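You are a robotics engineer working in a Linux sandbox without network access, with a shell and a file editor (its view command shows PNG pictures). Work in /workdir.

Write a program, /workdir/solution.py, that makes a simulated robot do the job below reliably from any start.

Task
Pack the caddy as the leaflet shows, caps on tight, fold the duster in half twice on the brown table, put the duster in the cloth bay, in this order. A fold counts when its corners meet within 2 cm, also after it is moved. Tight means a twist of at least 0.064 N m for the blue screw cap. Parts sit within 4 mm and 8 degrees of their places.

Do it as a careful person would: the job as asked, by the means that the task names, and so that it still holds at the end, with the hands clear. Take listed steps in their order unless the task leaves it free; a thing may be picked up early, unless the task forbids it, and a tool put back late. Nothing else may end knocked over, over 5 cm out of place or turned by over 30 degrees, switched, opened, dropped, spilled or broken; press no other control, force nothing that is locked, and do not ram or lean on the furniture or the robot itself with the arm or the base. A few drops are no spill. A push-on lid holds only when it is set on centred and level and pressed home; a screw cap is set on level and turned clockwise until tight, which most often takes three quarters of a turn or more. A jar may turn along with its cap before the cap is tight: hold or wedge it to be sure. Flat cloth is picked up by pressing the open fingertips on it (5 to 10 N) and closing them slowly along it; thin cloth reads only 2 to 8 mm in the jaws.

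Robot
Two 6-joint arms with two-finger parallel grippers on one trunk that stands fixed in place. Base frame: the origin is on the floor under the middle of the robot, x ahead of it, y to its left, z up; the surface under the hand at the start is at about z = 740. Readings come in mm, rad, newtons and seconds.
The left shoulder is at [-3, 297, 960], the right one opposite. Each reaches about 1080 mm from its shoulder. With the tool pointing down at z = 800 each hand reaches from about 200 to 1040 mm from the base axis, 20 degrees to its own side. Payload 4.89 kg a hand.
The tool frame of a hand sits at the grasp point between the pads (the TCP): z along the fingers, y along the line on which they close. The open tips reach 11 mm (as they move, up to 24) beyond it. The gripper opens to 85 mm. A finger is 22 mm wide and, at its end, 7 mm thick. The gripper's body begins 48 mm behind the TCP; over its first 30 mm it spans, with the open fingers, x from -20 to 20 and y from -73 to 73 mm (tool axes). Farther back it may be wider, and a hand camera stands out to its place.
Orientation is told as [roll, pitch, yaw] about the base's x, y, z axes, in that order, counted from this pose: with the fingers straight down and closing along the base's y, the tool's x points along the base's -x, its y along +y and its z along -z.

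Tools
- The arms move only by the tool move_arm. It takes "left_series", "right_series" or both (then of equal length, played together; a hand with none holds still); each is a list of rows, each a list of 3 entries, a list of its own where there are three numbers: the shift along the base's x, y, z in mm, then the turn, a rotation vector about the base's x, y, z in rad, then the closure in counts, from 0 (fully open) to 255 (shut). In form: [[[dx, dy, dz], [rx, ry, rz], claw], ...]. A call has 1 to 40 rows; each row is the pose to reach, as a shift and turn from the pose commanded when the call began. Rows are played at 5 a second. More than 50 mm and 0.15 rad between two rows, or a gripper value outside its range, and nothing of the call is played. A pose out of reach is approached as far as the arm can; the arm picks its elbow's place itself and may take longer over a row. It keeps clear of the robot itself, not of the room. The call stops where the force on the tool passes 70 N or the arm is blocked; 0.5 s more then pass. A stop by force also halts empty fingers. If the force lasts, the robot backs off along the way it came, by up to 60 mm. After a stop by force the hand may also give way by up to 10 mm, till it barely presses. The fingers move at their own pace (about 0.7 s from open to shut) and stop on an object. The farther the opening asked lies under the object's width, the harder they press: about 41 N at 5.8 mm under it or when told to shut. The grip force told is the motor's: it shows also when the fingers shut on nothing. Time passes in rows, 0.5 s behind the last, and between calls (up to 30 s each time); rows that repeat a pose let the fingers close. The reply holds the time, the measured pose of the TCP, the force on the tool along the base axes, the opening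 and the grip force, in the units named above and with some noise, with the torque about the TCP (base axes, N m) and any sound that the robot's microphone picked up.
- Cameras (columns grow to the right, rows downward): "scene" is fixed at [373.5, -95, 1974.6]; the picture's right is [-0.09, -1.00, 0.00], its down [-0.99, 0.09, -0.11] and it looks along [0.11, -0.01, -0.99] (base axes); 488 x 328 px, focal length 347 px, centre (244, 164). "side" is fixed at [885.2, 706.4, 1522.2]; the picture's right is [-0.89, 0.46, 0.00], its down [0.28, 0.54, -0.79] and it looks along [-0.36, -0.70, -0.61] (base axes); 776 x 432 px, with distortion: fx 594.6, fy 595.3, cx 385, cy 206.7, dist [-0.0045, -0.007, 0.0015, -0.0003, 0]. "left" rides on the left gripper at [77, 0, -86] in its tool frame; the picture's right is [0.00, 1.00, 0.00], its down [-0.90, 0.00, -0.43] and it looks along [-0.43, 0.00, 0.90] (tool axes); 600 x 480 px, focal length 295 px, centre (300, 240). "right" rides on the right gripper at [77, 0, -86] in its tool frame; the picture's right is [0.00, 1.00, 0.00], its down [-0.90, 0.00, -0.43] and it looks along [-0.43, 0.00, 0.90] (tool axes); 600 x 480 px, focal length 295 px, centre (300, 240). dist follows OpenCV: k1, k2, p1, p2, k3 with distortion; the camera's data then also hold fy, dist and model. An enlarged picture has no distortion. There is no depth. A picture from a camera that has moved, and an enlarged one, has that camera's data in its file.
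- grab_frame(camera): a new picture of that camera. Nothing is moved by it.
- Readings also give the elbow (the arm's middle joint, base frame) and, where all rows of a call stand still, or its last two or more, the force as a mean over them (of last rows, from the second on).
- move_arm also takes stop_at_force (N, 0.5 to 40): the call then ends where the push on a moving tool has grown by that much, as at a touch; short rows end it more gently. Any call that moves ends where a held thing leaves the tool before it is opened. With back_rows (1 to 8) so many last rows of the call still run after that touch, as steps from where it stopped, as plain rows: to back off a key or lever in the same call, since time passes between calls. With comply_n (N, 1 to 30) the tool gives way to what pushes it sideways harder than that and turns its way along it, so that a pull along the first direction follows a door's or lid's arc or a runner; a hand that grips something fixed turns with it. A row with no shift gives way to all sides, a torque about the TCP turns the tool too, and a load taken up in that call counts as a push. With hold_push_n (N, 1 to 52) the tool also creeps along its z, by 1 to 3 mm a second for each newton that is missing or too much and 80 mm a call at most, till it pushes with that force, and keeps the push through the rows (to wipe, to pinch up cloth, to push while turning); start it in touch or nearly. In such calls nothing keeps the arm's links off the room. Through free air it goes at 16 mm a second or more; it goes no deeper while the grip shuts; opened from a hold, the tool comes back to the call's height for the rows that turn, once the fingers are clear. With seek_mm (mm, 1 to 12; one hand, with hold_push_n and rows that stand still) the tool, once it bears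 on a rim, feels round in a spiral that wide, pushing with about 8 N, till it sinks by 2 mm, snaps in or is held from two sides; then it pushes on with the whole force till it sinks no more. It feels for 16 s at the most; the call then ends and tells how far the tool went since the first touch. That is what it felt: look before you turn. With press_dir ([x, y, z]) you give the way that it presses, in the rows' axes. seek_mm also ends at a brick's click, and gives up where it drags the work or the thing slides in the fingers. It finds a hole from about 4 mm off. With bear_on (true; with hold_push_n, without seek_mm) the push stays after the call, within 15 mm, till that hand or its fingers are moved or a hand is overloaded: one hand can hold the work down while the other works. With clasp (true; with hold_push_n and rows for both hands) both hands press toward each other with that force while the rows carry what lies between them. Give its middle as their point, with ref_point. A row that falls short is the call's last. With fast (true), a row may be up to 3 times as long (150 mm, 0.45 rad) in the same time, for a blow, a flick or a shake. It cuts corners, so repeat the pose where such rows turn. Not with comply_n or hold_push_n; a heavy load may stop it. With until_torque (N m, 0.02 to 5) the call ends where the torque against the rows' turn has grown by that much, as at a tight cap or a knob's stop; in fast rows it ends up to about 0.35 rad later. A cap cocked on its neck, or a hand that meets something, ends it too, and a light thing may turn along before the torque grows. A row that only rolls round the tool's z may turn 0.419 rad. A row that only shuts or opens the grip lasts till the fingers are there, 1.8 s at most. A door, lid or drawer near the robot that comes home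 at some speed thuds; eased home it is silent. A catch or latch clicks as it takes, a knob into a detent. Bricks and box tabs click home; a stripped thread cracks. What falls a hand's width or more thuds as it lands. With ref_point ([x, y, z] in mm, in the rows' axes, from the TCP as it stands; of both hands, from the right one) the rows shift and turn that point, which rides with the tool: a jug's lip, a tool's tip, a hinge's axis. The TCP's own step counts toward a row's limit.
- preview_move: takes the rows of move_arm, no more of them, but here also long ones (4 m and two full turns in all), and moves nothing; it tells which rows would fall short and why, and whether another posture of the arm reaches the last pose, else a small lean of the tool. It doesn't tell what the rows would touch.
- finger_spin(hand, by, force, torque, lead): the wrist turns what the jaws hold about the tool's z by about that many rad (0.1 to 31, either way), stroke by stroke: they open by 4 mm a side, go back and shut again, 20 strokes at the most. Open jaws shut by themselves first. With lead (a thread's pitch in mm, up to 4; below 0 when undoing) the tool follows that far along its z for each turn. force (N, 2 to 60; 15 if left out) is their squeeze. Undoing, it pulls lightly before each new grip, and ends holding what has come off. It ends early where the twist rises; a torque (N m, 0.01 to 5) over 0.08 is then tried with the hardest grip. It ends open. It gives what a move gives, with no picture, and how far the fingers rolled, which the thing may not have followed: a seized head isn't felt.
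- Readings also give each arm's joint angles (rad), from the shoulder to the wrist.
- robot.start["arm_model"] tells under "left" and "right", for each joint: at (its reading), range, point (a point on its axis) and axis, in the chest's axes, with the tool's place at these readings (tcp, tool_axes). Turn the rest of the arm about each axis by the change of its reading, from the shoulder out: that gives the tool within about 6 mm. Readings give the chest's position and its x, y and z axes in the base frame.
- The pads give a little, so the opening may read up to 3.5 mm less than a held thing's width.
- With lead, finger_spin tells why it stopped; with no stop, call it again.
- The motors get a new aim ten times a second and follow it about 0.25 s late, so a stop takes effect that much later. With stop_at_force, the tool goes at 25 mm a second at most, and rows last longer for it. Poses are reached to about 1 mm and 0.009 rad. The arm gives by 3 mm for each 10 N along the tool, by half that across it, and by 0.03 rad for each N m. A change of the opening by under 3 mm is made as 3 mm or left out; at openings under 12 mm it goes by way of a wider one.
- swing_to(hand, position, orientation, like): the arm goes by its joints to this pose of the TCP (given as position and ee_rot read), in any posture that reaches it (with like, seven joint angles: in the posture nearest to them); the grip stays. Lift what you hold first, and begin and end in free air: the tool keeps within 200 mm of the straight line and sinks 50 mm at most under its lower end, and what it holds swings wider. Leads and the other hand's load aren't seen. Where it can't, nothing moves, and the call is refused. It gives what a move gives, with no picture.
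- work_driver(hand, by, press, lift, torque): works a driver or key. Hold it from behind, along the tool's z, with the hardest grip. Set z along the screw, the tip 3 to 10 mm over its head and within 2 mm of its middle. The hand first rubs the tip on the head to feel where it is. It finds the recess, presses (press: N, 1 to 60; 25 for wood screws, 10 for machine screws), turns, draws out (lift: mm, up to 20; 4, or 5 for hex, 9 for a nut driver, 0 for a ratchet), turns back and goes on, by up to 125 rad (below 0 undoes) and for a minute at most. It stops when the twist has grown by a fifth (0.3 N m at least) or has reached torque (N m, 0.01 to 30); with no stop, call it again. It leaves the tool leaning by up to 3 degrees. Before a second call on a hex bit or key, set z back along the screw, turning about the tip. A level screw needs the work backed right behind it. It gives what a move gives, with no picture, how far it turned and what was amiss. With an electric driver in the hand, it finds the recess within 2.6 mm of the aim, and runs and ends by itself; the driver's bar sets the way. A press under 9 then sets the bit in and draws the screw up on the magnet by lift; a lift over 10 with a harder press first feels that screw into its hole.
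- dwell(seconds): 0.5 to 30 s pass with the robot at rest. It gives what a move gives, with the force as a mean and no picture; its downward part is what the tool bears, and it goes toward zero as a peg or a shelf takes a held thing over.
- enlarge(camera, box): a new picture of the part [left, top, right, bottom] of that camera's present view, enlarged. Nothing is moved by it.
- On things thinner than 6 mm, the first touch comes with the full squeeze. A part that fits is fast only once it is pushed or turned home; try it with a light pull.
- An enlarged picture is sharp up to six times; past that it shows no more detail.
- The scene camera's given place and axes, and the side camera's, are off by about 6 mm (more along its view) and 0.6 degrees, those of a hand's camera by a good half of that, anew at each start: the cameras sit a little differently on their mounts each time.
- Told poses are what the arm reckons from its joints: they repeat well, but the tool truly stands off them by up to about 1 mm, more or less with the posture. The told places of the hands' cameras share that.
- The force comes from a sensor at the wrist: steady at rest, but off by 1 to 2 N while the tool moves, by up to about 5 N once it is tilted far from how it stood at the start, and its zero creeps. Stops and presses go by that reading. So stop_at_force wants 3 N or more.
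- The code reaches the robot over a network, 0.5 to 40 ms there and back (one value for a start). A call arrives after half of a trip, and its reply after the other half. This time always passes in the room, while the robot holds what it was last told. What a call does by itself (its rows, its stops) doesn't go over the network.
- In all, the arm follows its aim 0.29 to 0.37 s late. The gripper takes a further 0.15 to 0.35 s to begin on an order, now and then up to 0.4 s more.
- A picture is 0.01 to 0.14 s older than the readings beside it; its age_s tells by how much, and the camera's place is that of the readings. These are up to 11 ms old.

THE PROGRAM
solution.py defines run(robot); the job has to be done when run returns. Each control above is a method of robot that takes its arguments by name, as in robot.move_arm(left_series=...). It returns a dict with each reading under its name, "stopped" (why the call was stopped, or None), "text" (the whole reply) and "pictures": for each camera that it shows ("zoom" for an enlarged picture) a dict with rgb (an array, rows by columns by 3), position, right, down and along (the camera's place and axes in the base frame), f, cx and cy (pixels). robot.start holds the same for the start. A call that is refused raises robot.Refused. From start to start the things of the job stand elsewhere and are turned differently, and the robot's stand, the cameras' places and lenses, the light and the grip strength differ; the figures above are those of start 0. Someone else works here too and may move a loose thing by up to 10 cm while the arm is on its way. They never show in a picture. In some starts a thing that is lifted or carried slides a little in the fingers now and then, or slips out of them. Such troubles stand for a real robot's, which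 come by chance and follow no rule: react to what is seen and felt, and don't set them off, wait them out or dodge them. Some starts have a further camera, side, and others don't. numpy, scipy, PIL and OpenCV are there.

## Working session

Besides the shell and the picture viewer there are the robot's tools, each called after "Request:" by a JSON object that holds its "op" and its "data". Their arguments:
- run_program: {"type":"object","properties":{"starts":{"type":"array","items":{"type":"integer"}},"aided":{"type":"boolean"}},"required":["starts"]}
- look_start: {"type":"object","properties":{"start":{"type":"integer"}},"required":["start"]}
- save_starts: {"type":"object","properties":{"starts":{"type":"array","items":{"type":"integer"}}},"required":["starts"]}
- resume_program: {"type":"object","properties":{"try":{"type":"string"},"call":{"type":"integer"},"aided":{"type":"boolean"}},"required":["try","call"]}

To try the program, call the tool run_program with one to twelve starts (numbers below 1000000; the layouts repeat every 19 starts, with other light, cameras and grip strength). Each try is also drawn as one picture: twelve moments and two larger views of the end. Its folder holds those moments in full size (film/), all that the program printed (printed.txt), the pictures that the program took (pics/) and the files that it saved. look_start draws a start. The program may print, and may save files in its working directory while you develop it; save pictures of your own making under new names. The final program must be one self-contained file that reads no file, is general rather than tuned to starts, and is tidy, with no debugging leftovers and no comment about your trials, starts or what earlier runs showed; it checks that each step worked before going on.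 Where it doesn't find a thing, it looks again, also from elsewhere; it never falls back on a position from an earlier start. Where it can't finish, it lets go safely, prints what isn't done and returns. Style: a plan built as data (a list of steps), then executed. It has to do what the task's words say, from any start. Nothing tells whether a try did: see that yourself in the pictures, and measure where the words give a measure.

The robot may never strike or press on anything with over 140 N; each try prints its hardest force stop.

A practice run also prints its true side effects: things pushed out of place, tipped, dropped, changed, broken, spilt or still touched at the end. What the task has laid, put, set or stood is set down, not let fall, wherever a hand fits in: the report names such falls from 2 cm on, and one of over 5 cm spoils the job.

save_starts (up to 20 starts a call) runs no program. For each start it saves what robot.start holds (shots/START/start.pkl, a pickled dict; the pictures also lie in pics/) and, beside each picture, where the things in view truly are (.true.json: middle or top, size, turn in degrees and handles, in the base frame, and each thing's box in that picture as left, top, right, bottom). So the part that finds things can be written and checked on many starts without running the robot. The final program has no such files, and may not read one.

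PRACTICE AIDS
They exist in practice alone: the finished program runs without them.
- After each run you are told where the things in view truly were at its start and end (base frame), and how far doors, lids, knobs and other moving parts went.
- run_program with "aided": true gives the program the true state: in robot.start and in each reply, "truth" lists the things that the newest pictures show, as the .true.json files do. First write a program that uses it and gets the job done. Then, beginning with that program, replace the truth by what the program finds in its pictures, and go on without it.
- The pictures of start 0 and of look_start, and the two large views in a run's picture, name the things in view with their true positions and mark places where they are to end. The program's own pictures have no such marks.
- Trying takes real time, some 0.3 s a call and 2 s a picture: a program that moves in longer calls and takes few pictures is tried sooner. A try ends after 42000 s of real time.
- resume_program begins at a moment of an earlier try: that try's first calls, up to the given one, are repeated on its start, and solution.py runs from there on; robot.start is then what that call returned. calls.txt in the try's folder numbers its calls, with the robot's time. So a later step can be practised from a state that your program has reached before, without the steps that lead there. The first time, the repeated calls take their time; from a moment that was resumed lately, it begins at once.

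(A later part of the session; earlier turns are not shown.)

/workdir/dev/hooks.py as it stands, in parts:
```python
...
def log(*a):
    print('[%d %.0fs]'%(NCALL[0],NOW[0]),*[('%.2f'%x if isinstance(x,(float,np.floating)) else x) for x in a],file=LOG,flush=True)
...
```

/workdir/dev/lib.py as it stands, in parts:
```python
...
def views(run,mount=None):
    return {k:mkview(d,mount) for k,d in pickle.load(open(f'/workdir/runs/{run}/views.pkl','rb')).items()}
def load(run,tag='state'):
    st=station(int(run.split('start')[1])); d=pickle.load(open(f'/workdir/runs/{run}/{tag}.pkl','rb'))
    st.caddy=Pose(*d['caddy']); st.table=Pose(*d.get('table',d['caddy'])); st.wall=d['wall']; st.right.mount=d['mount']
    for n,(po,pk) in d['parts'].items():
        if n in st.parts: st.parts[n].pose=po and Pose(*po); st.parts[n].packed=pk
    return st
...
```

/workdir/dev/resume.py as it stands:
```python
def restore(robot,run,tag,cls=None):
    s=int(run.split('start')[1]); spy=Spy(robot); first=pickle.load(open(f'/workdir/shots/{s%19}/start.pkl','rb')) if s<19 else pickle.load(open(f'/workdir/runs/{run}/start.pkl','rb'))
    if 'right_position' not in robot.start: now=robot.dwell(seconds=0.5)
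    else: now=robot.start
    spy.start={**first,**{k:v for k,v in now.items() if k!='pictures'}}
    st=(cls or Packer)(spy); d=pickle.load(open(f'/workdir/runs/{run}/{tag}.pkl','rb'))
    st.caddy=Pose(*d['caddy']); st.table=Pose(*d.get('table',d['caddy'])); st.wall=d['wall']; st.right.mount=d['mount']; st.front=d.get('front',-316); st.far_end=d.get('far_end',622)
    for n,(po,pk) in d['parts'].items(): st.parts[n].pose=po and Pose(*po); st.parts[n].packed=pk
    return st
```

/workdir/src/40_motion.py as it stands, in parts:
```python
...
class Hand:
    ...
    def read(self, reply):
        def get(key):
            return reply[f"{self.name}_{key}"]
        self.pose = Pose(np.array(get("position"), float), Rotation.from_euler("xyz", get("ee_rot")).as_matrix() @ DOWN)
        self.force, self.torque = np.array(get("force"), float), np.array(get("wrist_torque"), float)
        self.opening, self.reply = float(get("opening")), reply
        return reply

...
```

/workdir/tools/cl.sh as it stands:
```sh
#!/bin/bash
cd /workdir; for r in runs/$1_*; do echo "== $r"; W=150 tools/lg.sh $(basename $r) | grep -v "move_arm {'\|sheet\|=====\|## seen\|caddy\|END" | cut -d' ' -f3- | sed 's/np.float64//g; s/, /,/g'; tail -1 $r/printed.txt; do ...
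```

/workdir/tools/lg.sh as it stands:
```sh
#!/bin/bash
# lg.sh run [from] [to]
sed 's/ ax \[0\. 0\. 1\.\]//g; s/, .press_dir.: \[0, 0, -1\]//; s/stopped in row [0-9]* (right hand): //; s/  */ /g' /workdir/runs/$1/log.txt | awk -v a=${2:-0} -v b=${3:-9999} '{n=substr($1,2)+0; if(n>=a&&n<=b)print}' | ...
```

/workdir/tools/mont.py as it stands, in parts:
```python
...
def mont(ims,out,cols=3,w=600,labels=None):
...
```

```bash
cd /workdir; tools/cl.sh 023
```

```text
== runs/023_start0
0 [{},{'inset': 60},{}]
closed [(2.4,(1.8)),(2.4,(1.6))]
## f1 left [ -4. -12. 9.] right [-2. -3. 11.]
closed [(4.0,(2.4))]
## f2 3d 34 rel [[-11,27,18],[-2,13,14],[5,10,3]] z0 742 top 770 w 19.90
## ironed 3d 26 rel [[-7,21,13],[1,12,9],[6,10,3]] z0 741 top 768 w 0.00
## before 3d 26 rel [[-7,21,13],[1,12,9],[6,10,3]] z0 741 top 768 w 85.20
closed [(4.0,(3.6))]
## closed 3d 27 rel [[-11,21,12],[1,11,9],[6,9,3]] z0 741 top 777 w 4.00
## up 3d 46 rel [[16,-6,43],[23,2,24],[3,5,6]] z0 741 top 934 w 3.60
move_arm {} -> ['right hand out of reach,approached as far as the arm can: row 28 (row 28: joint 6 at its end (1 is at the shoulder); short
## down 3d 35 rel [[10,27,20],[17,21,3],[1,7,2]] z0 741 top 879 w 3.60
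## end 3d 35 rel [[8,31,13],[14,21,1],[1,8,2]] z0 741 top 792 w 85.20
== runs/023_start1
1 [{},{'inset': 60,'W': 52,'short': 34,'sweep': 62},{'off': 20}]
closed [(3.3,(2.3)),(2.2,(1.6))]
## f1 left [-1. -8. 11.] right [-4. -1. 10.]
closed [(6.3,(2.3))]
## f2 3d 43 rel [[-6,35,25],[-18,14,3],[3,7,8]] z0 741 top 771 w 20.40
## ironed 3d 33 rel [[-6,30,13],[-7,9,3],[4,6,2]] z0 741 top 770 w 0.00
## before 3d 33 rel [[-10,29,13],[-8,8,3],[3,6,2]] z0 741 top 770 w 85.10
closed [(6.7,(3.7))]
## closed 3d 33 rel [[-9,29,13],[-8,8,3],[3,6,2]] z0 741 top 770 w 6.70
## up 3d 89 rel [[-8,-67,59],[-6,-44,29],[16,-29,19]] z0 758 top 940 w 3.30
move_arm {} -> ['right hand out of reach,approached as far as the arm can: row 28 (row 28: joint 6 at its end (1 is at the shoulder); short
## down 3d 46 rel [[-22,0,40],[-22,-14,16],[1,-15,6]] z0 741 top 873 w 3.30
## end 3d 58 rel [[-22,24,48],[-21,-6,23],[-1,-7,6]] z0 743 top 791 w 85.10
== runs/023_start13
13 [{'away': True,'shorts': (16,16)},{},{'mode': 'drag','W': 52,'e': 10}]
closed [(3.5,(2.4)),(4.9,(2.0))]
## f1 left [-12. 5. -14.] right [-8. -8. -6.]
closed [(8.4,(2.7))]
move_arm {} -> ['right hand out of reach,approached as far as the arm can: row 3 (row 3: joint 3 at its end (1 is at the shoulder); short b
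## f2 3d 19 rel [[4,-1,3],[12,6,13],[17,-4,0]] z0 741 top 774 w 19.60
move_arm {} -> ['right hand out of reach,approached as far as the arm can: row 10 (row 10: joint 3 at its end (1 is at the shoulder); short
move_arm {} -> ['right hand out of reach,approached as far as the arm can: row 3 (row 3: joint 3 at its end (1 is at the shoulder); short b
move_arm {} -> ['right hand out of reach,approached as far as the arm can: row 3 (row 3: joint 3 at its end (1 is at the shoulder); short b
## ironed 3d 19 rel [[4,-1,3],[12,6,13],[17,-4,0]] z0 741 top 774 w 0.00
<run_path>.Failed: no free way for the hand
== runs/023_start17
17 [{'away': True,'shorts': (16,16)},{'W': 52,'short': 34,'sweep': 62},{'mode': 'drag','shift': 0}]
closed [(2.3,(1.7)),(2.3,(1.9))]
## f1 left [-14. 5. -12.] right [-9. -8. -9.]
closed [(2.7,(2.7))]
## f2 3d 74 rel [[6,-7,17],[17,66,25],[17,-4,0]] z0 741 top 788 w 19.90
## ironed 3d 17 rel [[5,-10,3],[15,0,5],[17,-4,0]] z0 741 top 769 w 0.00
move_arm {} -> ['right hand out of reach,approached as far as the arm can: row 3 (row 3: joint 3 at its end (1 is at the shoulder); short b
## before 3d 17 rel [[5,-10,3],[15,0,5],[17,-4,0]] z0 741 top 769 w 85.30
closed [(7.6,(4.1))]
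## closed 3d 18 rel [[4,-6,3],[13,7,5],[17,-5,0]] z0 741 top 776 w 7.60
move_arm {} -> ['right hand out of reach,approached as far as the arm can: row 27 (row 27: joint 6 at its end (1 is at the shoulder); short
Refused: row 1 steps farther than a row can; nothing moved
== runs/023_start3
3 [{},{},{'W': 52,'e': 10}]
closed [(2.2,(1.8)),(3.0,(2.0))]
## f1 left [ 6. -4. 9.] right [-3. 1. 13.]
closed [(3.7,(2.6))]
## f2 3d 21 rel [[-8,15,9],[-9,-5,3],[-5,4,2]] z0 742 top 766 w 20.00
## ironed 3d 20 rel [[-8,14,8],[-9,-5,3],[-5,4,2]] z0 742 top 766 w 0.00
## before 3d 20 rel [[-8,14,8],[-9,-5,3],[-5,4,2]] z0 742 top 766 w 84.40
closed [(3.7,(4.1))]
## closed 3d 21 rel [[-7,17,8],[-9,-4,4],[-4,4,3]] z0 741 top 769 w 3.70
## up 3d 69 rel [[4,-52,45],[-6,-39,14],[-12,-38,12]] z0 747 top 924 w 3.30
move_arm {} -> ['right hand out of reach,approached as far as the arm can: row 23 (row 23: joint 6 at its end (1 is at the shoulder); short
## down 3d 37 rel [[-13,17,30],[-20,1,9],[-27,3,7]] z0 751 top 912 w 3.30
## end 3d 18 rel [[-9,7,10],[-11,-3,1],[-18,2,0]] z0 741 top 804 w 85.10
== runs/023_start4
4 [{'away': True,'shorts': (16,16)},{'inset': 60},{'mode': 'drag'}]
closed [(3.2,(2.1)),(3.2,(2.0))]
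<run_path>.Failed: no free way for the hand
== runs/023_start5
5 [{'away': True,'shorts': (16,16)},{'inset': 60,'W': 52,'short': 34,'sweep': 62},{'mode': 'drag','off': 20}]
closed [(2.6,(1.1)),(3.6,(1.7))]
## f1 left [ -9. 2. -13.] right [ -8. -10. -10.]
closed [(9.2,(3.0))]
## f2 3d 40 rel [[9,-10,7],[23,10,21],[8,-2,-14]] z0 755 top 776 w 20.50
## ironed 3d 36 rel [[25,-13,6],[28,9,21],[11,1,-10]] z0 751 top 772 w 0.00
<run_path>.Failed: no free way for the hand
== runs/023_start7
7 [{},{'W': 52,'short': 34,'sweep': 62},{'shift': 0}]
closed [(2.4,(2.2)),(2.9,(1.7))]
## f1 left [ 2. -7. 12.] right [-3. 1. 14.]
closed [(5.3,(2.4))]
## f2 3d 53 rel [[-21,40,28],[-14,11,11],[-2,7,10]] z0 742 top 773 w 19.90
## ironed 3d 39 rel [[-20,32,9],[-16,7,4],[-2,6,8]] z0 742 top 772 w 0.00
## before 3d 39 rel [[-21,31,9],[-16,6,4],[-2,6,8]] z0 742 top 772 w 84.70
closed [(4.3,(3.4))]
## closed 3d 50 rel [[-26,41,9],[-16,6,5],[-1,6,8]] z0 741 top 774 w 4.30
## up 3d 114 rel [[-80,-35,58],[-97,-60,0],[-72,-67,3]] z0 741 top 937 w 1.90
move_arm {} -> ['right hand out of reach,approached as far as the arm can: row 28 (row 28: joint 6 at its end (1 is at the shoulder); short
## down 3d 140 rel [[-70,17,29],[-124,-65,-1],[-88,-74,7]] z0 742 top 866 w 1.90
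## end 3d 137 rel [[-68,20,38],[-121,-65,-1],[-87,-74,7]] z0 742 top 807 w 85.20
```

```bash
cd /workdir; cat > dev/vv.py <<'E'
# vv.py tag cols w runs... : montage of the views logged under '## tag'
import sys,re; exec(open('/workdir/dev/lib.py').read())
ims=[];ks=[]
for run in sys.argv[4:]:
    vs=pickle.load(open(f'/workdir/runs/{run}/views.pkl','rb'))
    for tag in sys.argv[1].split(','):
        for l in open(f'/workdir/runs/{run}/log.txt'):
            m=re.match(r'\[(\d+) .*## '+tag+' ',l)
            if m and int(m[1]) in vs: ims.append((255*(cv2.imdecode(vs[int(m[1])]['rgb'],1)/255.)**.8).astype(np.uint8)); ks.append(run[4:]+' '+tag)
mont(ims,'/workdir/view/b.png',int(sys.argv[2]),int(sys.argv[3]),ks)
E
python dev/vv.py f2,before,closed,up 4 400 023_start0 023_start3 023_start7 023_start1
```

```text
(no output)
```

View /workdir/view/b.png

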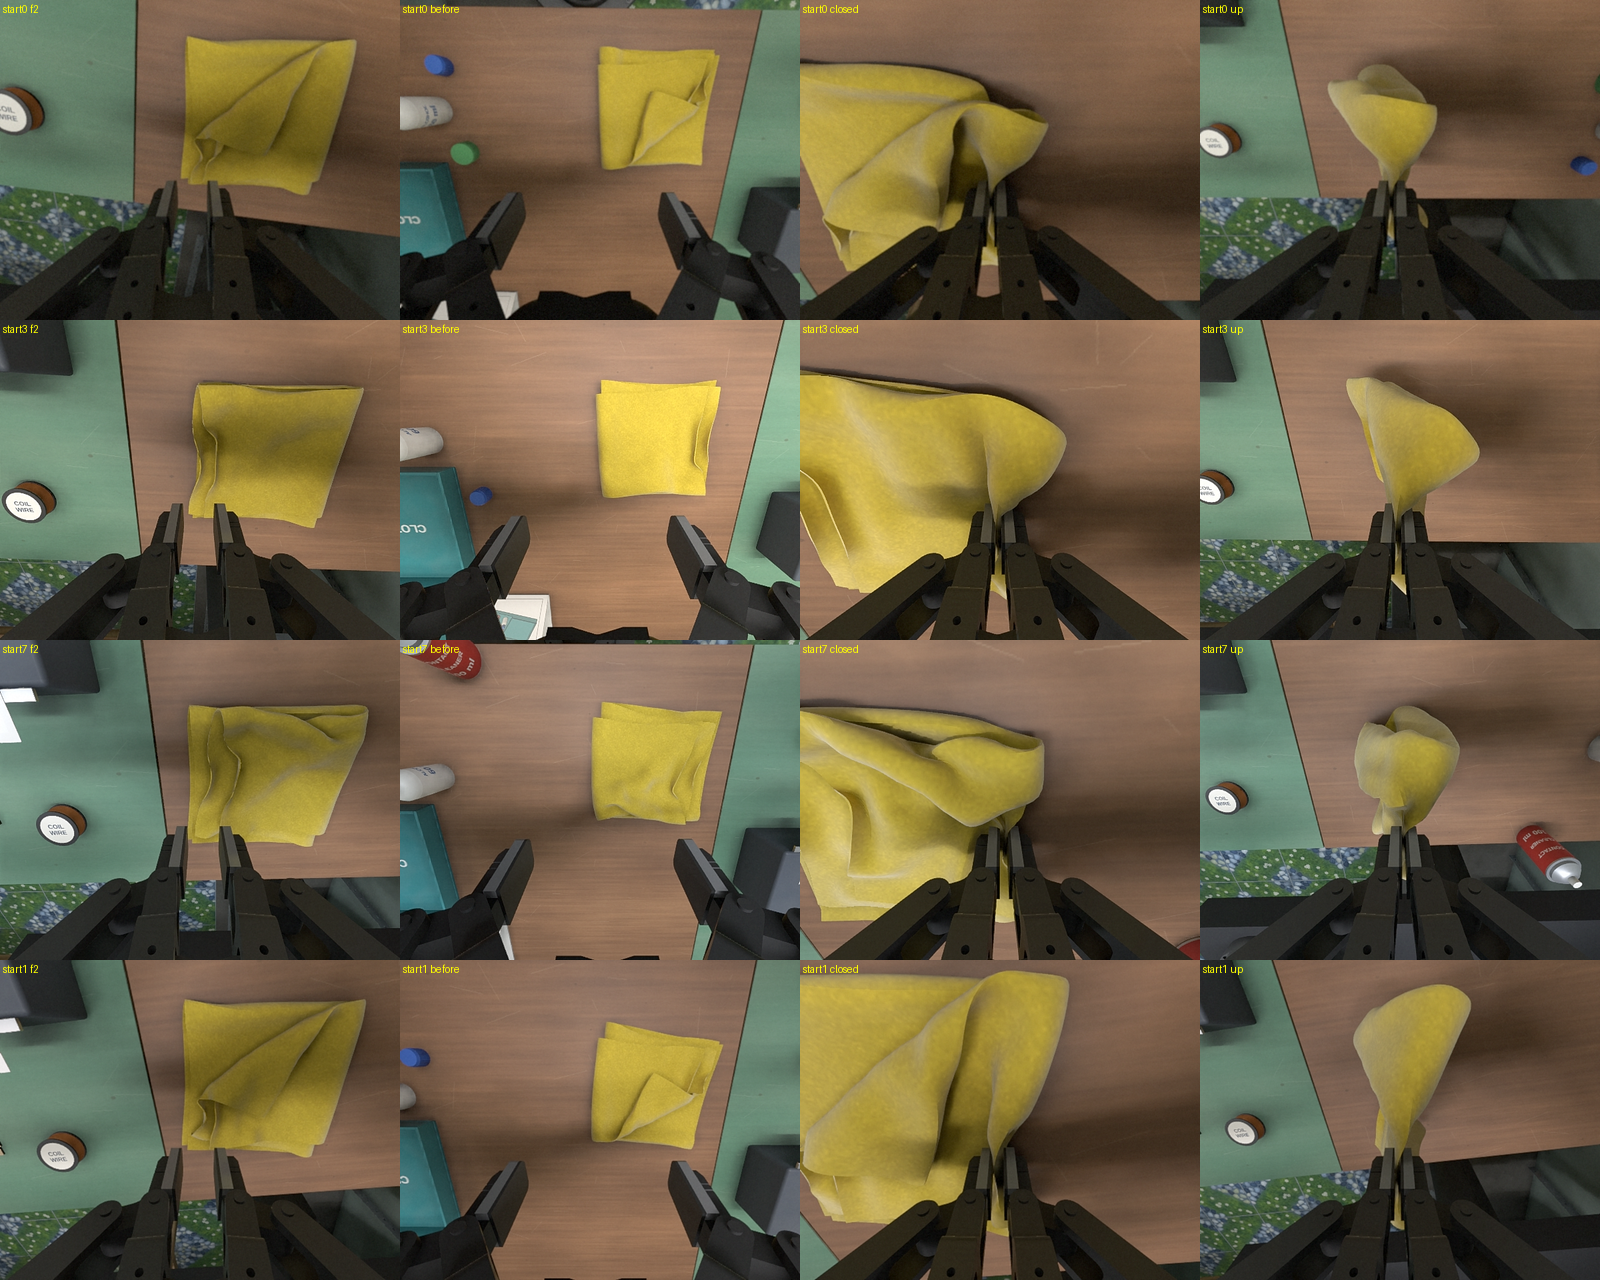

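```bash
cd /workdir; ls; wc -l src/*.py dev/*.py; cat mk.sh; ls runs | tail -30
```

```text
dev
mk.sh
pics
runs
shots
solution.py
src
start0
tools
view
   120 src/10_base.py
   182 src/20_shapes.py
   243 src/30_vision.py
   171 src/40_motion.py
   309 src/50_station.py
   421 src/60_packing.py
   176 src/70_duster.py
    18 src/90_plan.py
    61 dev/cl.py
    24 dev/colstat.py
     8 dev/d0.py
    13 dev/d0b.py
    28 dev/d1.py
    30 dev/d2.py
    31 dev/d3.py
    12 dev/d4.py
    17 dev/d5.py
    16 dev/d6.py
    26 dev/d7.py
    39 dev/d8.py
    24 dev/d9.py
    10 dev/e1.py
    26 dev/e2.py
    28 dev/e3.py
     5 dev/e4.py
    13 dev/e5.py
    20 dev/e6.py
    64 dev/geo.py
    80 dev/h1.py
    54 dev/h2.py
    69 dev/hooks.py
    25 dev/lib.py
    42 dev/mini.py
    17 dev/prof.py
     7 dev/prof2.py
    47 dev/prof3.py
    19 dev/prof4.py
     9 dev/resume.py
    15 dev/t1.py
    18 dev/t10.py
    13 dev/t2.py
     9 dev/t3.py
    10 dev/t4.py
    14 dev/t5.py
    30 dev/t6.py
    22 dev/t7.py
     4 dev/t8.py
     5 dev/t9.py
    16 dev/tr.py
    11 dev/trd.py
     3 dev/v.py
    10 dev/vv.py
  2684 total
#!/bin/bash
# dev build: mk.sh <entry>
cd /workdir; cat src/[1-9]*.py dev/hooks.py dev/tr.py dev/resume.py dev/$1.py > solution.py; python -c "import ast;ast.parse(open('solution.py').read())" && python -m pyflakes solution.py 2>/dev/null | grep undefined
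017_start1
017_start13
017_start4
017_start5
018_start2
018_start4
019_start2
020_start2
021_start0
021_start1
021_start10
021_start3
021_start4
021_start5
021_start6
021_start7
021_start8
021_start9
022_start0
022_start1
022_start3
022_start7
023_start0
023_start1
023_start13
023_start17
023_start3
023_start4
023_start5
023_start7
```

```bash
cd /workdir; cat src/10_base.py src/20_shapes.py src/30_vision.py
```

```text
"""Pack the cleaning caddy as its leaflet shows, fold the duster twice and lay it in the cloth bay.

Lengths are in mm, forces in N, angles in rad unless a name says otherwise. The job is the list PLAN
at the end of this file; run() works through it, and every step checks its own result.
"""
import itertools
import math
from dataclasses import dataclass, field

import cv2
import numpy as np
from scipy.optimize import least_squares
from scipy.spatial.transform import Rotation

EX, EY, EZ = np.eye(3)
DOWN = np.diag([-1.0, 1.0, -1.0])  # tool axes with the fingers down, closing along y
TABLE_Z = 740.0                    # nominal height of the table; the survey measures it


class Failed(Exception):
    """A step did not work out."""


# ------------------------------------------------------------------------------------ geometry

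def unit(v):
    v = np.asarray(v, float)
    return v / np.maximum(np.linalg.norm(v, axis=-1, keepdims=True), 1e-12)


def norm(v):
    return float(np.linalg.norm(v))


def turn(rotvec):
    return Rotation.from_rotvec(rotvec).as_matrix()


def rotvec(matrix):
    return Rotation.from_matrix(matrix).as_rotvec()


def swing(a, b):
    """The shortest rotation that takes direction a to direction b."""
    axis = np.cross(a, b)
    return turn(unit(axis) * math.atan2(norm(axis), np.dot(a, b)))


def degrees_between(a, b):
    return math.degrees(math.atan2(norm(np.cross(a, b)), np.dot(a, b)))


def tool_axes(yaw_deg, lean_deg=0.0):
    """Tool pointing down, leaned about its closing line, then turned about the vertical."""
    return turn(EZ * math.radians(yaw_deg)) @ turn(EY * math.radians(lean_deg)) @ DOWN


def frame_along(axis):
    """Axes with z along the given direction and a level y."""
    y = unit(np.cross(EZ, axis)) if abs(axis[2]) < 0.5 else swing(EZ, axis)[:, 1]
    return np.c_[np.cross(y, axis), y, axis]


def heading(angle_deg):
    return np.array([math.cos(math.radians(angle_deg)), math.sin(math.radians(angle_deg)), 0.0])


@dataclass
class Pose:
    p: np.ndarray
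    R: np.ndarray = field(default_factory=lambda: np.eye(3))

    def __matmul__(self, other):
        return Pose(self.p + self.R @ other.p, self.R @ other.R)

    @property
    def axis(self):
        return self.R[:, 2]

    def inverse(self):
        return Pose(-self.R.T @ self.p, self.R.T)

    def out(self, points):
        return np.asarray(points, float) @ self.R.T + self.p

    def into(self, points):
        return (np.asarray(points, float) - self.p) @ self.R

    def shifted(self, by):
        return Pose(self.p + by, self.R)

    def raised(self, by):
        return self.shifted(EZ * by)

    def turned(self, matrix, pivot):
        return Pose(pivot + matrix @ (self.p - pivot), matrix @ self.R)


def box_distance(points, low, high):
    """Signed distance of points from an axis-parallel box."""
    q = np.maximum(np.subtract(low, points), np.subtract(points, high))
    return np.linalg.norm(np.maximum(q, 0), axis=-1) + np.minimum(q.max(axis=-1), 0)


def circle(centre, radius, count):
    """Points and tangents of a level circle."""
    a = np.linspace(0, 2 * math.pi, count, endpoint=False)
    c, s, zero = np.cos(a), np.sin(a), np.zeros(count)
    return np.c_[c, s, zero] * radius + centre, np.c_[-s, c, zero]


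def line(a, b, count):
    """Points and tangents of a straight edge, short of its ends."""
    a, b = np.array(a, float), np.array(b, float)
    return a + (np.arange(count)[:, None] + 0.5) / count * (b - a), np.tile(unit(b - a), (count, 1))


def stack(curves):
    return np.vstack([c[0] for c in curves]), np.vstack([c[1] for c in curves])


# -------------------------------------------------------------------------------------- shapes

class Lathe:
    """A round part. Its outline lists (height, radius, colour of the band that begins there, sharp edge)."""

    def __init__(self, *outline):
        rows = [(0.0, 0.0, outline[0][2], False), *outline, (outline[-1][0], 0.0, None, False)]
        self.z, self.r = (np.array([row[i] for row in rows], float) for i in (0, 1))
        self.colours, self.sharp = [row[2] for row in rows[:-1]], [row[3] for row in rows]
        self.dz, self.dr = np.diff(self.z), np.diff(self.r)
        self.height, self.radius = self.z[-1], self.r.max()
        self.skin = self._skin()
        heights = np.linspace(0, self.height, int(self.height / 8) + 2)
        self.rings = np.vstack([circle(EZ * z, self.radius_at(np.clip(z, 0.1, self.height - 0.1)), 10)[0] for z in heights])

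    def _skin(self):
        """Points spread over the coloured surface, with their normals, areas and colours."""
        points, normals, areas, colours = [], [], [], []
        for i, colour in enumerate(self.colours):
            length = math.hypot(self.dz[i], self.dr[i])
            if colour is None or length < 2.5:
                continue
            rings = max(1, round(length / 11))
            for t in (np.arange(rings) + 0.5) / rings:
                radius = self.r[i] + t * self.dr[i]
                count = max(6, round(radius * 0.7))
                ring, _ = circle(np.zeros(3), 1.0, count)
                points.append(ring * max(radius - 3, radius / 2) + EZ * (self.z[i] + t * self.dz[i]))
                normals.append((ring * self.dz[i] - EZ * self.dr[i]) / length)
                areas += [radius * length / rings / count] * count
                colours += [colour] * count
        return np.vstack(points), np.vstack(normals), np.array(areas), np.array(colours)

    def radius_at(self, z):
        return np.interp(z, self.z + np.arange(len(self.z)) * 1e-6, self.r, left=-1.0, right=-1.0)

    def distance(self, points):
        """Signed distance of points (in the part's frame) from its surface."""
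        rho, z = np.hypot(points[..., 0], points[..., 1]), points[..., 2]
        result = np.maximum(rho - self.radius, np.maximum(-z, z - self.height))
        near = result < 60
        rho, z, nearest = rho[near], z[near], np.inf
        for z0, r0, dz, dr in zip(self.z, self.r, self.dz, self.dr):
            t = np.clip(((z - z0) * dz + (rho - r0) * dr) / (dz * dz + dr * dr), 0, 1)
            nearest = np.minimum(nearest, np.hypot(z - z0 - t * dz, rho - r0 - t * dr))
        result[near] = np.where(rho < self.radius_at(z), -nearest, nearest)
        return result

    def hides(self, points, eye, margin):
        """Which points lie behind the part (grown by margin) as seen from eye."""
        ray = eye - points
        closest = ((EZ * self.height / 2 - points) * unit(ray)).sum(axis=1)
        span = math.hypot(self.height / 2, self.radius) + 2
        start, end = np.maximum(closest - span, 1.0), np.maximum(closest + span, 1.0)
        steps = start[:, None] + (end - start)[:, None] * np.linspace(0, 1, 48) ** 1.3
        probe = points[:, None] + unit(ray)[:, None] * steps[..., None]
        radius = self.radius_at(probe[..., 2])
        return ((radius > 0) & (np.hypot(probe[..., 0], probe[..., 1]) < radius + margin)).any(axis=1)

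    def contour(self, eye):
        """Points and tangents of the edges that show from eye."""
        rho, azimuth = max(math.hypot(eye[0], eye[1]), 1e-6), math.atan2(eye[1], eye[0])
        curves = []
        for i in np.flatnonzero(self.dz > 2):
            cosine = (self.r[i] + self.dr[i] / self.dz[i] * (eye[2] - self.z[i])) / rho
            for sign in (-1, 1) if abs(cosine) < 1 else ():
                a = azimuth + sign * math.acos(cosine)
                ends = [(self.r[j] * math.cos(a), self.r[j] * math.sin(a), self.z[j]) for j in (i, i + 1)]
                curves.append(line(*ends, max(2, int(self.dz[i] / 2))))
        for i in range(1, len(self.z) - 1):
            points, tangents = circle(EZ * self.z[i], self.r[i], int(np.clip(self.r[i] * 3, 20, 64)))
            outward = points[:, :2] @ eye[:2] / self.r[i] - self.r[i]
            below, above = (self.dz[j] * outward - self.dr[j] * (eye[2] - self.z[i]) > 0 for j in (i - 1, i))
            keep = (below | above) if self.sharp[i] else (below ^ above)
            curves.append((points[keep], tangents[keep]))
        points, tangents = stack(curves)
        keep = ~self.hides(points, eye, -0.4)
        return points[keep], tangents[keep]


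class Caddy:
    """The caddy in its own frame: origin on the table under its middle, y toward the cloth bay."""
    HALF_X, HALF_Y, DIVIDE_Y = 105.0, 180.0, -26.0
    BAY_Z, DECK_Z, RIM_Z, SOCKET_Z = 6.0, 24.0, 34.0, 52.0
    WALL = 4.0
    BAY = np.array([0.0, 77.0, BAY_Z])
    #         name: (x, y, radius, height of the mouth, height of the floor)
    SEATS = {
        "far right": (68.0, -140.0, 16.6, DECK_Z, 6.0),
        "middle right": (0.0, -140.0, 25.6, DECK_Z, 6.0),
        "middle left": (0.0, -68.0, 19.6, DECK_Z, 6.0),
        "near right": (-68.0, -140.0, 23.1, DECK_Z, 6.0),
        "near left": (-68.0, -68.0, 19.6, DECK_Z, 6.0),
        "right socket": (70.0, -92.0, 7.5, SOCKET_Z, 6.0),
        "left socket": (70.0, -48.0, 7.5, SOCKET_Z, 6.0),
    }
    SOCKET_RADIUS = 11.5
    BARE_DECK = np.array([-34.0, -46.0, DECK_Z])  # a spot between the pockets
    TOP = np.array([(x, y, 24.0) for x in np.linspace(-97, 97, 11) for y in np.linspace(-172, 172, 17)])

    def contour(self, eye):
        x, y, d = self.HALF_X, self.HALF_Y, self.DIVIDE_Y
        curves = [circle(np.array([sx, sy, mouth]), r, int(2 * r + 12)) for sx, sy, r, mouth, _ in self.SEATS.values()]
        curves.append(line((-x, -y, self.DECK_Z), (x, -y, self.DECK_Z), 36))
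        curves += [line((s, -y, self.DECK_Z), (s, d - 12, self.DECK_Z), 24) for s in (-x, x)]
        points, tangents = stack(curves)
        keep = ~self.hides(points + EZ, eye, 0.5) | (points[:, 2] > self.RIM_Z)
        return points[keep], tangents[keep]

    def hides(self, points, eye, margin):
        ray = unit(eye - points)
        probe = points[:, None] + ray[:, None] * np.arange(1.0, 70.0, 2.0)[:, None]
        return (self.distance(probe) < margin).any(axis=1)

    def floor(self, points):
        """Height of what lies under points: the table, the deck or the floor of the bay."""
        inside = (np.abs(points[..., 0]) < self.HALF_X) & (np.abs(points[..., 1]) < self.HALF_Y)
        return inside * np.where(points[..., 1] < self.DIVIDE_Y, self.DECK_Z, self.BAY_Z)

    def distance(self, points):
        x, y, d, t = self.HALF_X, self.HALF_Y, self.DIVIDE_Y, self.WALL
        boxes = [((-x, -y, 0), (x, d, self.DECK_Z)), ((-x, d, 0), (x, y, self.BAY_Z)),
                 ((-x, d, 0), (x, d + t, self.RIM_Z)), ((-x, y - t, 0), (x, y, self.RIM_Z)),
                 ((-x, d, 0), (t - x, y, self.RIM_Z)), ((x - t, d, 0), (x, y, self.RIM_Z))]
        nearest = np.min([box_distance(points, *box) for box in boxes], axis=0)
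        for sx, sy, _, mouth, _ in self.SEATS.values():
            if mouth > self.DECK_Z:
                side = np.hypot(points[..., 0] - sx, points[..., 1] - sy) - self.SOCKET_RADIUS
                nearest = np.minimum(nearest, np.maximum(side, points[..., 2] - mouth))
        return nearest


CADDY = Caddy()


@dataclass
class Part:
    """A loose part: its shape, how it is gripped, and where it is now (pose of its foot, if known)."""
    shape: Lathe
    grip_at: float        # height on the part at which the pads bear
    toe: float            # the fingers stay this far above its foot
    squeeze: float        # the jaws are told to close this far under its width
    give: float = 2.0     # the opening may read this far under its width
    stands: bool = True   # how it waits on the table: standing or lying
    pose: Pose = None
    packed: bool = False  # it stands in the caddy, or sits on something that does

    @property
    def width(self):
        return 2 * float(self.shape.radius_at(self.grip_at))


def make_parts():
    """The parts in the order in which they are searched for: tall ones first, as they hide others."""
    def brush(handle, bristles, spread):
        return Lathe((0, 5.8, handle, 0), (1.7, 7, handle, 0), (92, 7, "grey", 1), (114, 7, bristles, 1),
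                     (140, spread, None, 0))

    can = Lathe((0, 20.5, "red", 0), (2.5, 22.5, "red", 0), (82, 22.5, None, 1), (84, 21.5, "grey", 0),
                (84, 19.6, "grey", 0), (88, 19.2, "grey", 1), (94, 12.8, "grey", 0), (98, 5, None, 0), (106, 5, "grey", 1))
    blower = Lathe((0, 18.3, "orange", 0), (1, 19, "orange", 0), (20, 19, "orange", 0), (33, 24.8, "orange", 0),
                   (45.5, 27, "orange", 0), (58, 25, "orange", 0), (70, 17, "orange", 0), (78.5, 6.5, None, 0),
                   (78.5, 4.5, None, 1), (112, 1.8, None, 0))
    tube = Lathe((0, 15.3, "green", 0), (0.7, 16, "green", 0), (66, 16, None, 1), (66, 13.8, "green", 0),
                 (74, 13.8, None, 1), (74, 12, None, 0), (77, 12, "grey", 0))
    jar = Lathe((0, 23.7, "amber", 0), (1.3, 25, "amber", 0), (36.5, 25.1, None, 1), (48, 25, "slate", 1))
    bottle = Lathe((0, 18, "pale", 0), (1, 19, "pale", 0), (60, 19, "grey", 1), (64, 18.7, "grey", 0), (71, 14.7, "grey", 0),
                   (75.5, 7.3, "grey", 0), (82, 7.3, "grey", 0), (85, 3, None, 0), (89.5, 3, None, 0))
    return {
        "spray can": Part(can, 64, 30, 8),
        "dust blower": Part(blower, 46, 26, 12, give=13),
        "swab tube": Part(tube, 48, 26, 8),
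        "polish jar": Part(jar, 37, 22, 8),
        "dropper bottle": Part(bottle, 46, 26, 8, give=5),
        "red cap": Part(Lathe((0, 22, "red", 0), (28.5, 22, "red", 0), (31, 21, "red", 1)), 18, 4, 8, give=6),
        "green cap": Part(Lathe((0, 17, "green", 0), (14, 17, "green", 0), (16, 16.2, "green", 1)), 10, 2.5, 8),
        "blue brush": Part(brush("blue", None, 10.5), 68, 52, 8, stands=False),
        "black brush": Part(brush("slate", "slate", 7.7), 68, 52, 8, stands=False),
        "blue cap": Part(Lathe((0, 12.2, "blue", 0), (17.5, 12.3, "blue", 0), (21, 11, "blue", 1)), 12, 3, 8),
    }


# -------------------------------------------------------------------------------------- vision

#          name: (hue range in degrees, saturation range, brightness range)
COLOURS = {
    "red": ((-25, 13), (0.36, 1.0), (0.10, 1.0)),
    "orange": ((12, 33), (0.68, 1.0), (0.12, 1.0)),
    "amber": ((26, 68), (0.55, 1.0), (0.08, 1.0)),
    "yellow": ((36, 70), (0.36, 1.0), (0.15, 1.0)),
    "green": ((85, 152), (0.20, 1.0), (0.08, 1.0)),
    "teal": ((162, 200), (0.25, 1.0), (0.08, 1.0)),
    "blue": ((204, 275), (0.20, 1.0), (0.08, 1.0)),
    "brown": ((10, 38), (0.22, 0.66), (0.12, 1.0)),
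    "pale": ((-60, 300), (0.0, 0.40), (0.22, 1.0)),
    "grey": ((-60, 300), (0.0, 0.26), (0.30, 1.0)),
    "slate": ((-60, 300), (0.0, 0.34), (0.0, 0.64)),
}
MOUNT_ARM = 300.0  # a mount's turn is kept as the shift that it makes at this distance


class View:
    """A picture with its camera; mount corrects the camera's told place (shift and turn, own axes)."""

    def __init__(self, picture, mount=np.zeros(6), hand=None, opening=None):
        self.rgb = np.ascontiguousarray(picture["rgb"], np.uint8)
        self.height, self.width = self.rgb.shape[:2]
        axes = np.array([picture["right"], picture["down"], picture["along"]], float).T
        self.told = Pose(np.array(picture["position"], float), Rotation.from_matrix(axes).as_matrix())
        self.focal = np.array([picture["f"], picture.get("fy", picture["f"])], float)
        self.centre = np.array([picture["cx"], picture["cy"]], float)
        self.hand, self.opening = hand, opening
        self.tones = cv2.GaussianBlur(np.sqrt(self.rgb.astype(np.float32) + 10), (0, 0), 1.0)
        self.hsv = cv2.cvtColor(cv2.GaussianBlur(self.rgb.astype(np.float32) / 255, (0, 0), 0.8), cv2.COLOR_RGB2HSV)
        self.masks = {}
        self.remount(mount)

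    def remount(self, mount):
        self.camera = self.told @ Pose(mount[:3], turn(mount[3:] / MOUNT_ARM))
        self.eye = self.camera.p

    def project(self, points):
        local = self.camera.into(points)
        return self.centre + self.focal * local[..., :2] / np.maximum(local[..., 2:], 1.0)

    def on_level(self, pixels, z):
        """Where the rays of pixels meet the level z."""
        flat = (np.asarray(pixels, float) - self.centre) / self.focal
        rays = np.concatenate([flat, np.ones(flat.shape[:-1] + (1,))], axis=-1) @ self.camera.R.T
        return self.eye + rays * (z - self.eye[2]) / np.minimum(rays[..., 2:], -1e-3)

    def mask(self, colour):
        if colour not in self.masks:
            values = ((self.hsv[..., 0] + 60) % 360 - 60, self.hsv[..., 1], self.hsv[..., 2])
            self.masks[colour] = np.all([(v >= a) & (v <= b) for v, (a, b) in zip(values, COLOURS[colour])], axis=0)
        return self.masks[colour]

    def pixels(self):
        return np.stack(np.meshgrid(np.arange(self.width), np.arange(self.height)), axis=-1) + 0.5

    def shows(self, colour, points):
        u, v = np.moveaxis(self.project(points), -1, 0)
        return self.mask(colour)[np.clip(v, 0, self.height - 1).astype(int), np.clip(u, 0, self.width - 1).astype(int)]

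    def sees(self, points, others=()):
        """Which points are in the picture and hidden neither by the gripper nor by other things."""
        pixels = self.project(points)
        seen = ((pixels > 3) & (pixels < (self.width - 3, self.height - 3))).all(axis=-1)
        if self.hand is not None:
            eye, ends = self.hand.into(self.eye), self.hand.into(points)
            for low, high in gripper_boxes(self.opening):
                with np.errstate(divide="ignore", invalid="ignore"):
                    a, b = (low - eye) / (ends - eye), (high - eye) / (ends - eye)
                enter, leave = np.minimum(a, b).max(axis=-1), np.maximum(a, b).min(axis=-1)
                seen &= ~((enter < leave) & (enter < 1) & (leave > 0))
        for shape, pose in others:
            seen &= ~shape.hides(pose.into(points), pose.into(self.eye), 1.0)
        return seen


def finger_reach(opening):
    """How far the fingertips stand beyond the TCP."""
    return math.sqrt(57.15 ** 2 - (opening / 2 - 5.5) ** 2) - 32.8


def gripper_boxes(opening):
    """Boxes in the tool frame that cover what the hand's camera sees of its own gripper."""
    h, t = opening / 2, finger_reach(opening)
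    half = [((-12.5, h - 1, t - 42), (12.5, h + 14, t + 1.5)), ((-19, h - 3, -110), (19, h + 32, t - 37)),
            ((-21, 0, -110), (21, 75, -51))]
    mirrored = [((low[0], -high[1], low[2]), (high[0], -low[1], high[2])) for low, high in half]
    return [(np.array(low, float), np.array(high, float)) for low, high in half + mirrored]


class Edges:
    """The edge strength in a picture across a predicted contour, and how the contour moves with a pose."""
    STEP = 0.5

    def __init__(self, view, points, tangents, twists, pivot, reach_px):
        self.pixels = view.project(points)
        along = unit(view.project(points + 0.1 * tangents) - self.pixels)
        self.normals = np.c_[along[:, 1], -along[:, 0]]
        moved = points + 0.01 * (twists[:, None, :3] + np.cross(twists[:, None, 3:], points - pivot))
        self.gain = ((view.project(moved) - self.pixels) * self.normals).sum(axis=-1).T / 0.01
        offsets = np.arange(-math.ceil(reach_px) - 2, math.ceil(reach_px) + 2.01, self.STEP)
        tones = 0
        for side in (-1.5, 0.0, 1.5):
            at = (self.pixels + side * along - 0.5)[:, None] + offsets[:, None] * self.normals[:, None]
            tones = tones + cv2.remap(view.tones, at.astype(np.float32), None, cv2.INTER_LINEAR,
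                                      borderMode=cv2.BORDER_REPLICATE) / 3
        self.strength = np.linalg.norm(tones[:, 2:] - tones[:, :-2], axis=2)
        self.offsets = offsets[1:-1]

    def votes(self, moves):
        """For each trial move of the pose, how much of the contour then lies on edges."""
        index = np.rint((moves @ self.gain.T - self.offsets[0]) / self.STEP).astype(int)
        wide = cv2.dilate(np.minimum(self.strength, 0.7).astype(np.float32), np.ones((1, 5), np.uint8))
        return wide[np.arange(len(wide)), np.clip(index, 0, len(self.offsets) - 1)].sum(axis=1)

    def nearest(self, reach_px):
        """Offset in pixels of the likeliest edge at each point, and whether there is one."""
        s, rows = self.strength, np.arange(len(self.strength))
        peaks = np.where((s[:, 1:-1] >= s[:, :-2]) & (s[:, 1:-1] >= s[:, 2:]), s[:, 1:-1], 0)
        i = np.argmax(peaks * np.exp(-0.5 * (self.offsets[1:-1] / reach_px * 1.3) ** 2), axis=1) + 1
        a, b, c = s[rows, i - 1], s[rows, i], s[rows, i + 1]
        fraction = np.clip(0.5 * (a - c) / np.minimum(a - 2 * b + c, -1e-6), -1, 1)
        return self.offsets[i] + self.STEP * fraction, peaks[rows, i - 1] > 0.14


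def robust_step(gain, offsets, scale_px, prior_weight, prior_offset):
    """Least squares that gives little weight to stray edges."""
    step = np.zeros(gain.shape[1])
    for scale in (3 * scale_px, 2 * scale_px, scale_px, scale_px, scale_px):
        weight = 1 / (1 + ((offsets - gain @ step) / scale) ** 2) ** 2
        normal = (gain.T * weight) @ gain + np.diag(prior_weight)
        step = np.linalg.solve(normal, (gain.T * weight) @ offsets - prior_weight * prior_offset)
    return step


def slide(direction, span, doubt=None):
    """A freedom of a fit: shift along a direction, searched over +-span."""
    return np.r_[direction, 0, 0, 0], span, doubt or max(span, 3.0)


def tip(axis, span_deg, doubt_deg=None):
    """A freedom of a fit: turn about an axis through the pivot, searched over +-span_deg."""
    return np.r_[0, 0, 0, np.radians(axis)], span_deg, doubt_deg or max(span_deg, 2.0)


def visible_contour(view, shape, pose, others):
    points, tangents = shape.contour(pose.into(view.eye))
    points, tangents = pose.out(points), tangents @ pose.R.T
    seen = view.sees(points, others)
    return points[seen], tangents[seen]


def fit(views, shape, pose, freedoms, others=(), pivot=None):
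    """Fit a shape's contour to pictures. Gives the pose and the share of the contour that lies on edges."""
    twists, spans, doubts = (np.array(column, float) for column in zip(*freedoms))
    pivot_local = np.zeros(3) if pivot is None else pose.into(pivot)
    total, quality = np.zeros(len(twists)), 0.0
    for reach_px in (None, None, 4.0, 2.5, 2.0):
        centre, edges = pose.out(pivot_local), []
        for view in views:
            points, tangents = visible_contour(view, shape, pose, others)
            if len(points) >= 8:
                px_per_mm = view.focal[0] / max(view.camera.into(centre)[2], 30.0)
                reach = reach_px or min(4 + 1.2 * norm(spans) * px_per_mm, 160)
                edges.append(Edges(view, points, tangents, twists, centre, reach))
        if not edges:
            return pose, 0.0
        gain = np.vstack([e.gain for e in edges])
        if reach_px is None:
            halves = np.minimum(spans * np.abs(gain).mean(axis=0) / 1.2, 24 if (spans > 0).sum() < 3 else 9)
            ticks = [np.linspace(-s, s, 2 * math.ceil(h) + 1) if h > 0 else [0.0] for s, h in zip(spans, halves)]
            moves = np.array(list(itertools.product(*ticks)))
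            nearness = 1 - 0.03 * ((moves / np.maximum(spans, 1e-6)) ** 2).sum(axis=1)
            step = moves[np.argmax(sum(e.votes(moves) for e in edges) * nearness)]
            spans = spans * 0.3
        else:
            offsets, found = (np.concatenate(column) for column in zip(*(e.nearest(reach_px) for e in edges)))
            step = robust_step(gain[found], offsets[found], reach_px / 2, 4 / doubts ** 2, total)
            quality = float(np.mean(found & (np.abs(offsets - gain @ step) < 1.5)))
            total += step
        twist = step @ twists
        pose = pose.turned(turn(twist[3:]), centre).shifted(twist[:3])
    return pose, quality


def colour_match(views, shape, feet, R, others=None):
    """How well a part with its foot at each of these places agrees with the colours, and how much of it shows.

    Without others, the test is the quick one: fewer points, and only the part's middle has to be in sight.
    """
    points, normals, areas, colours = (column[::3] if others is None else column for column in shape.skin)
    points, normals = feet[:, None] + points @ R.T, normals @ R.T
    hit, seen, spill, rim = np.zeros((4, *points.shape[:2]))
    whole = np.zeros(len(feet))
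    for view in views:
        cosine = (unit(view.eye - points) * normals).sum(axis=-1)
        if others is None:
            in_sight = view.sees(points.mean(axis=1))[:, None]
        else:
            in_sight = view.sees(points.reshape(-1, 3), others).reshape(cosine.shape)
        facing, grazing = np.maximum(cosine, 0) * areas, (np.abs(cosine) < 0.4) * in_sight
        seen += facing * in_sight
        rim += grazing
        whole = np.maximum(whole, facing.sum(axis=1))
        for colour in set(colours):
            band = colours == colour
            hit[:, band] += (facing * in_sight)[:, band] * view.shows(colour, points[:, band])
            spill[:, band] += grazing[:, band] * view.shows(colour, points[:, band] + 9 * normals[band])
    # Each colour has to show for itself, however small its band, and has to end at the part's outline.
    bands = [(hit[:, colours == c].sum(axis=1), seen[:, colours == c].sum(axis=1) + 1e-6) for c in set(colours)]
    score = np.exp(sum(np.log(0.04 + 0.96 * h / s) * np.sqrt(s) for h, s in bands) / sum(np.sqrt(s) for _, s in bands))
    return score * (1 - 0.7 * (spill.sum(axis=1) / (rim.sum(axis=1) + 1)) ** 2), seen.sum(axis=1) / whole


def edge_matches(view, shape, pose):
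    """Points of a fitted shape (own frame), the pixels of their edges, and the edges' normals."""
    points, tangents = visible_contour(view, shape, pose, ())
    edges = Edges(view, points, tangents, np.zeros((1, 6)), pose.p, 3)
    offsets, found = edges.nearest(2.5)
    pixels = edges.pixels + offsets[:, None] * edges.normals
    return pose.into(points)[found], pixels[found], edges.normals[found]


def calibrate(matches, caddy, deck_z=None):
    """Solve for the camera's mount and the caddy's pose from the caddy's edges as matched in several views."""
    def caddy_at(x):
        return Pose(caddy.p + x[6:9], turn(EZ * x[9] / MOUNT_ARM) @ caddy.R)

    def residuals(x):
        pose, result = caddy_at(x), [0.3 * x[:6]]
        for view, points, pixels, normals in matches:
            view.remount(x[:6])
            result.append(((view.project(pose.out(points)) - pixels) * normals).sum(axis=1))
        if deck_z is not None:
            result.append(np.full(200, 3 * (pose.p[2] + CADDY.DECK_Z - deck_z)))
        return np.concatenate(result)

    x = least_squares(residuals, np.zeros(10)).x
    solution = least_squares(residuals, x, loss="soft_l1", f_scale=0.5)
    return solution.x[:6], caddy_at(solution.x), float(np.median(np.abs(solution.fun)))
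```

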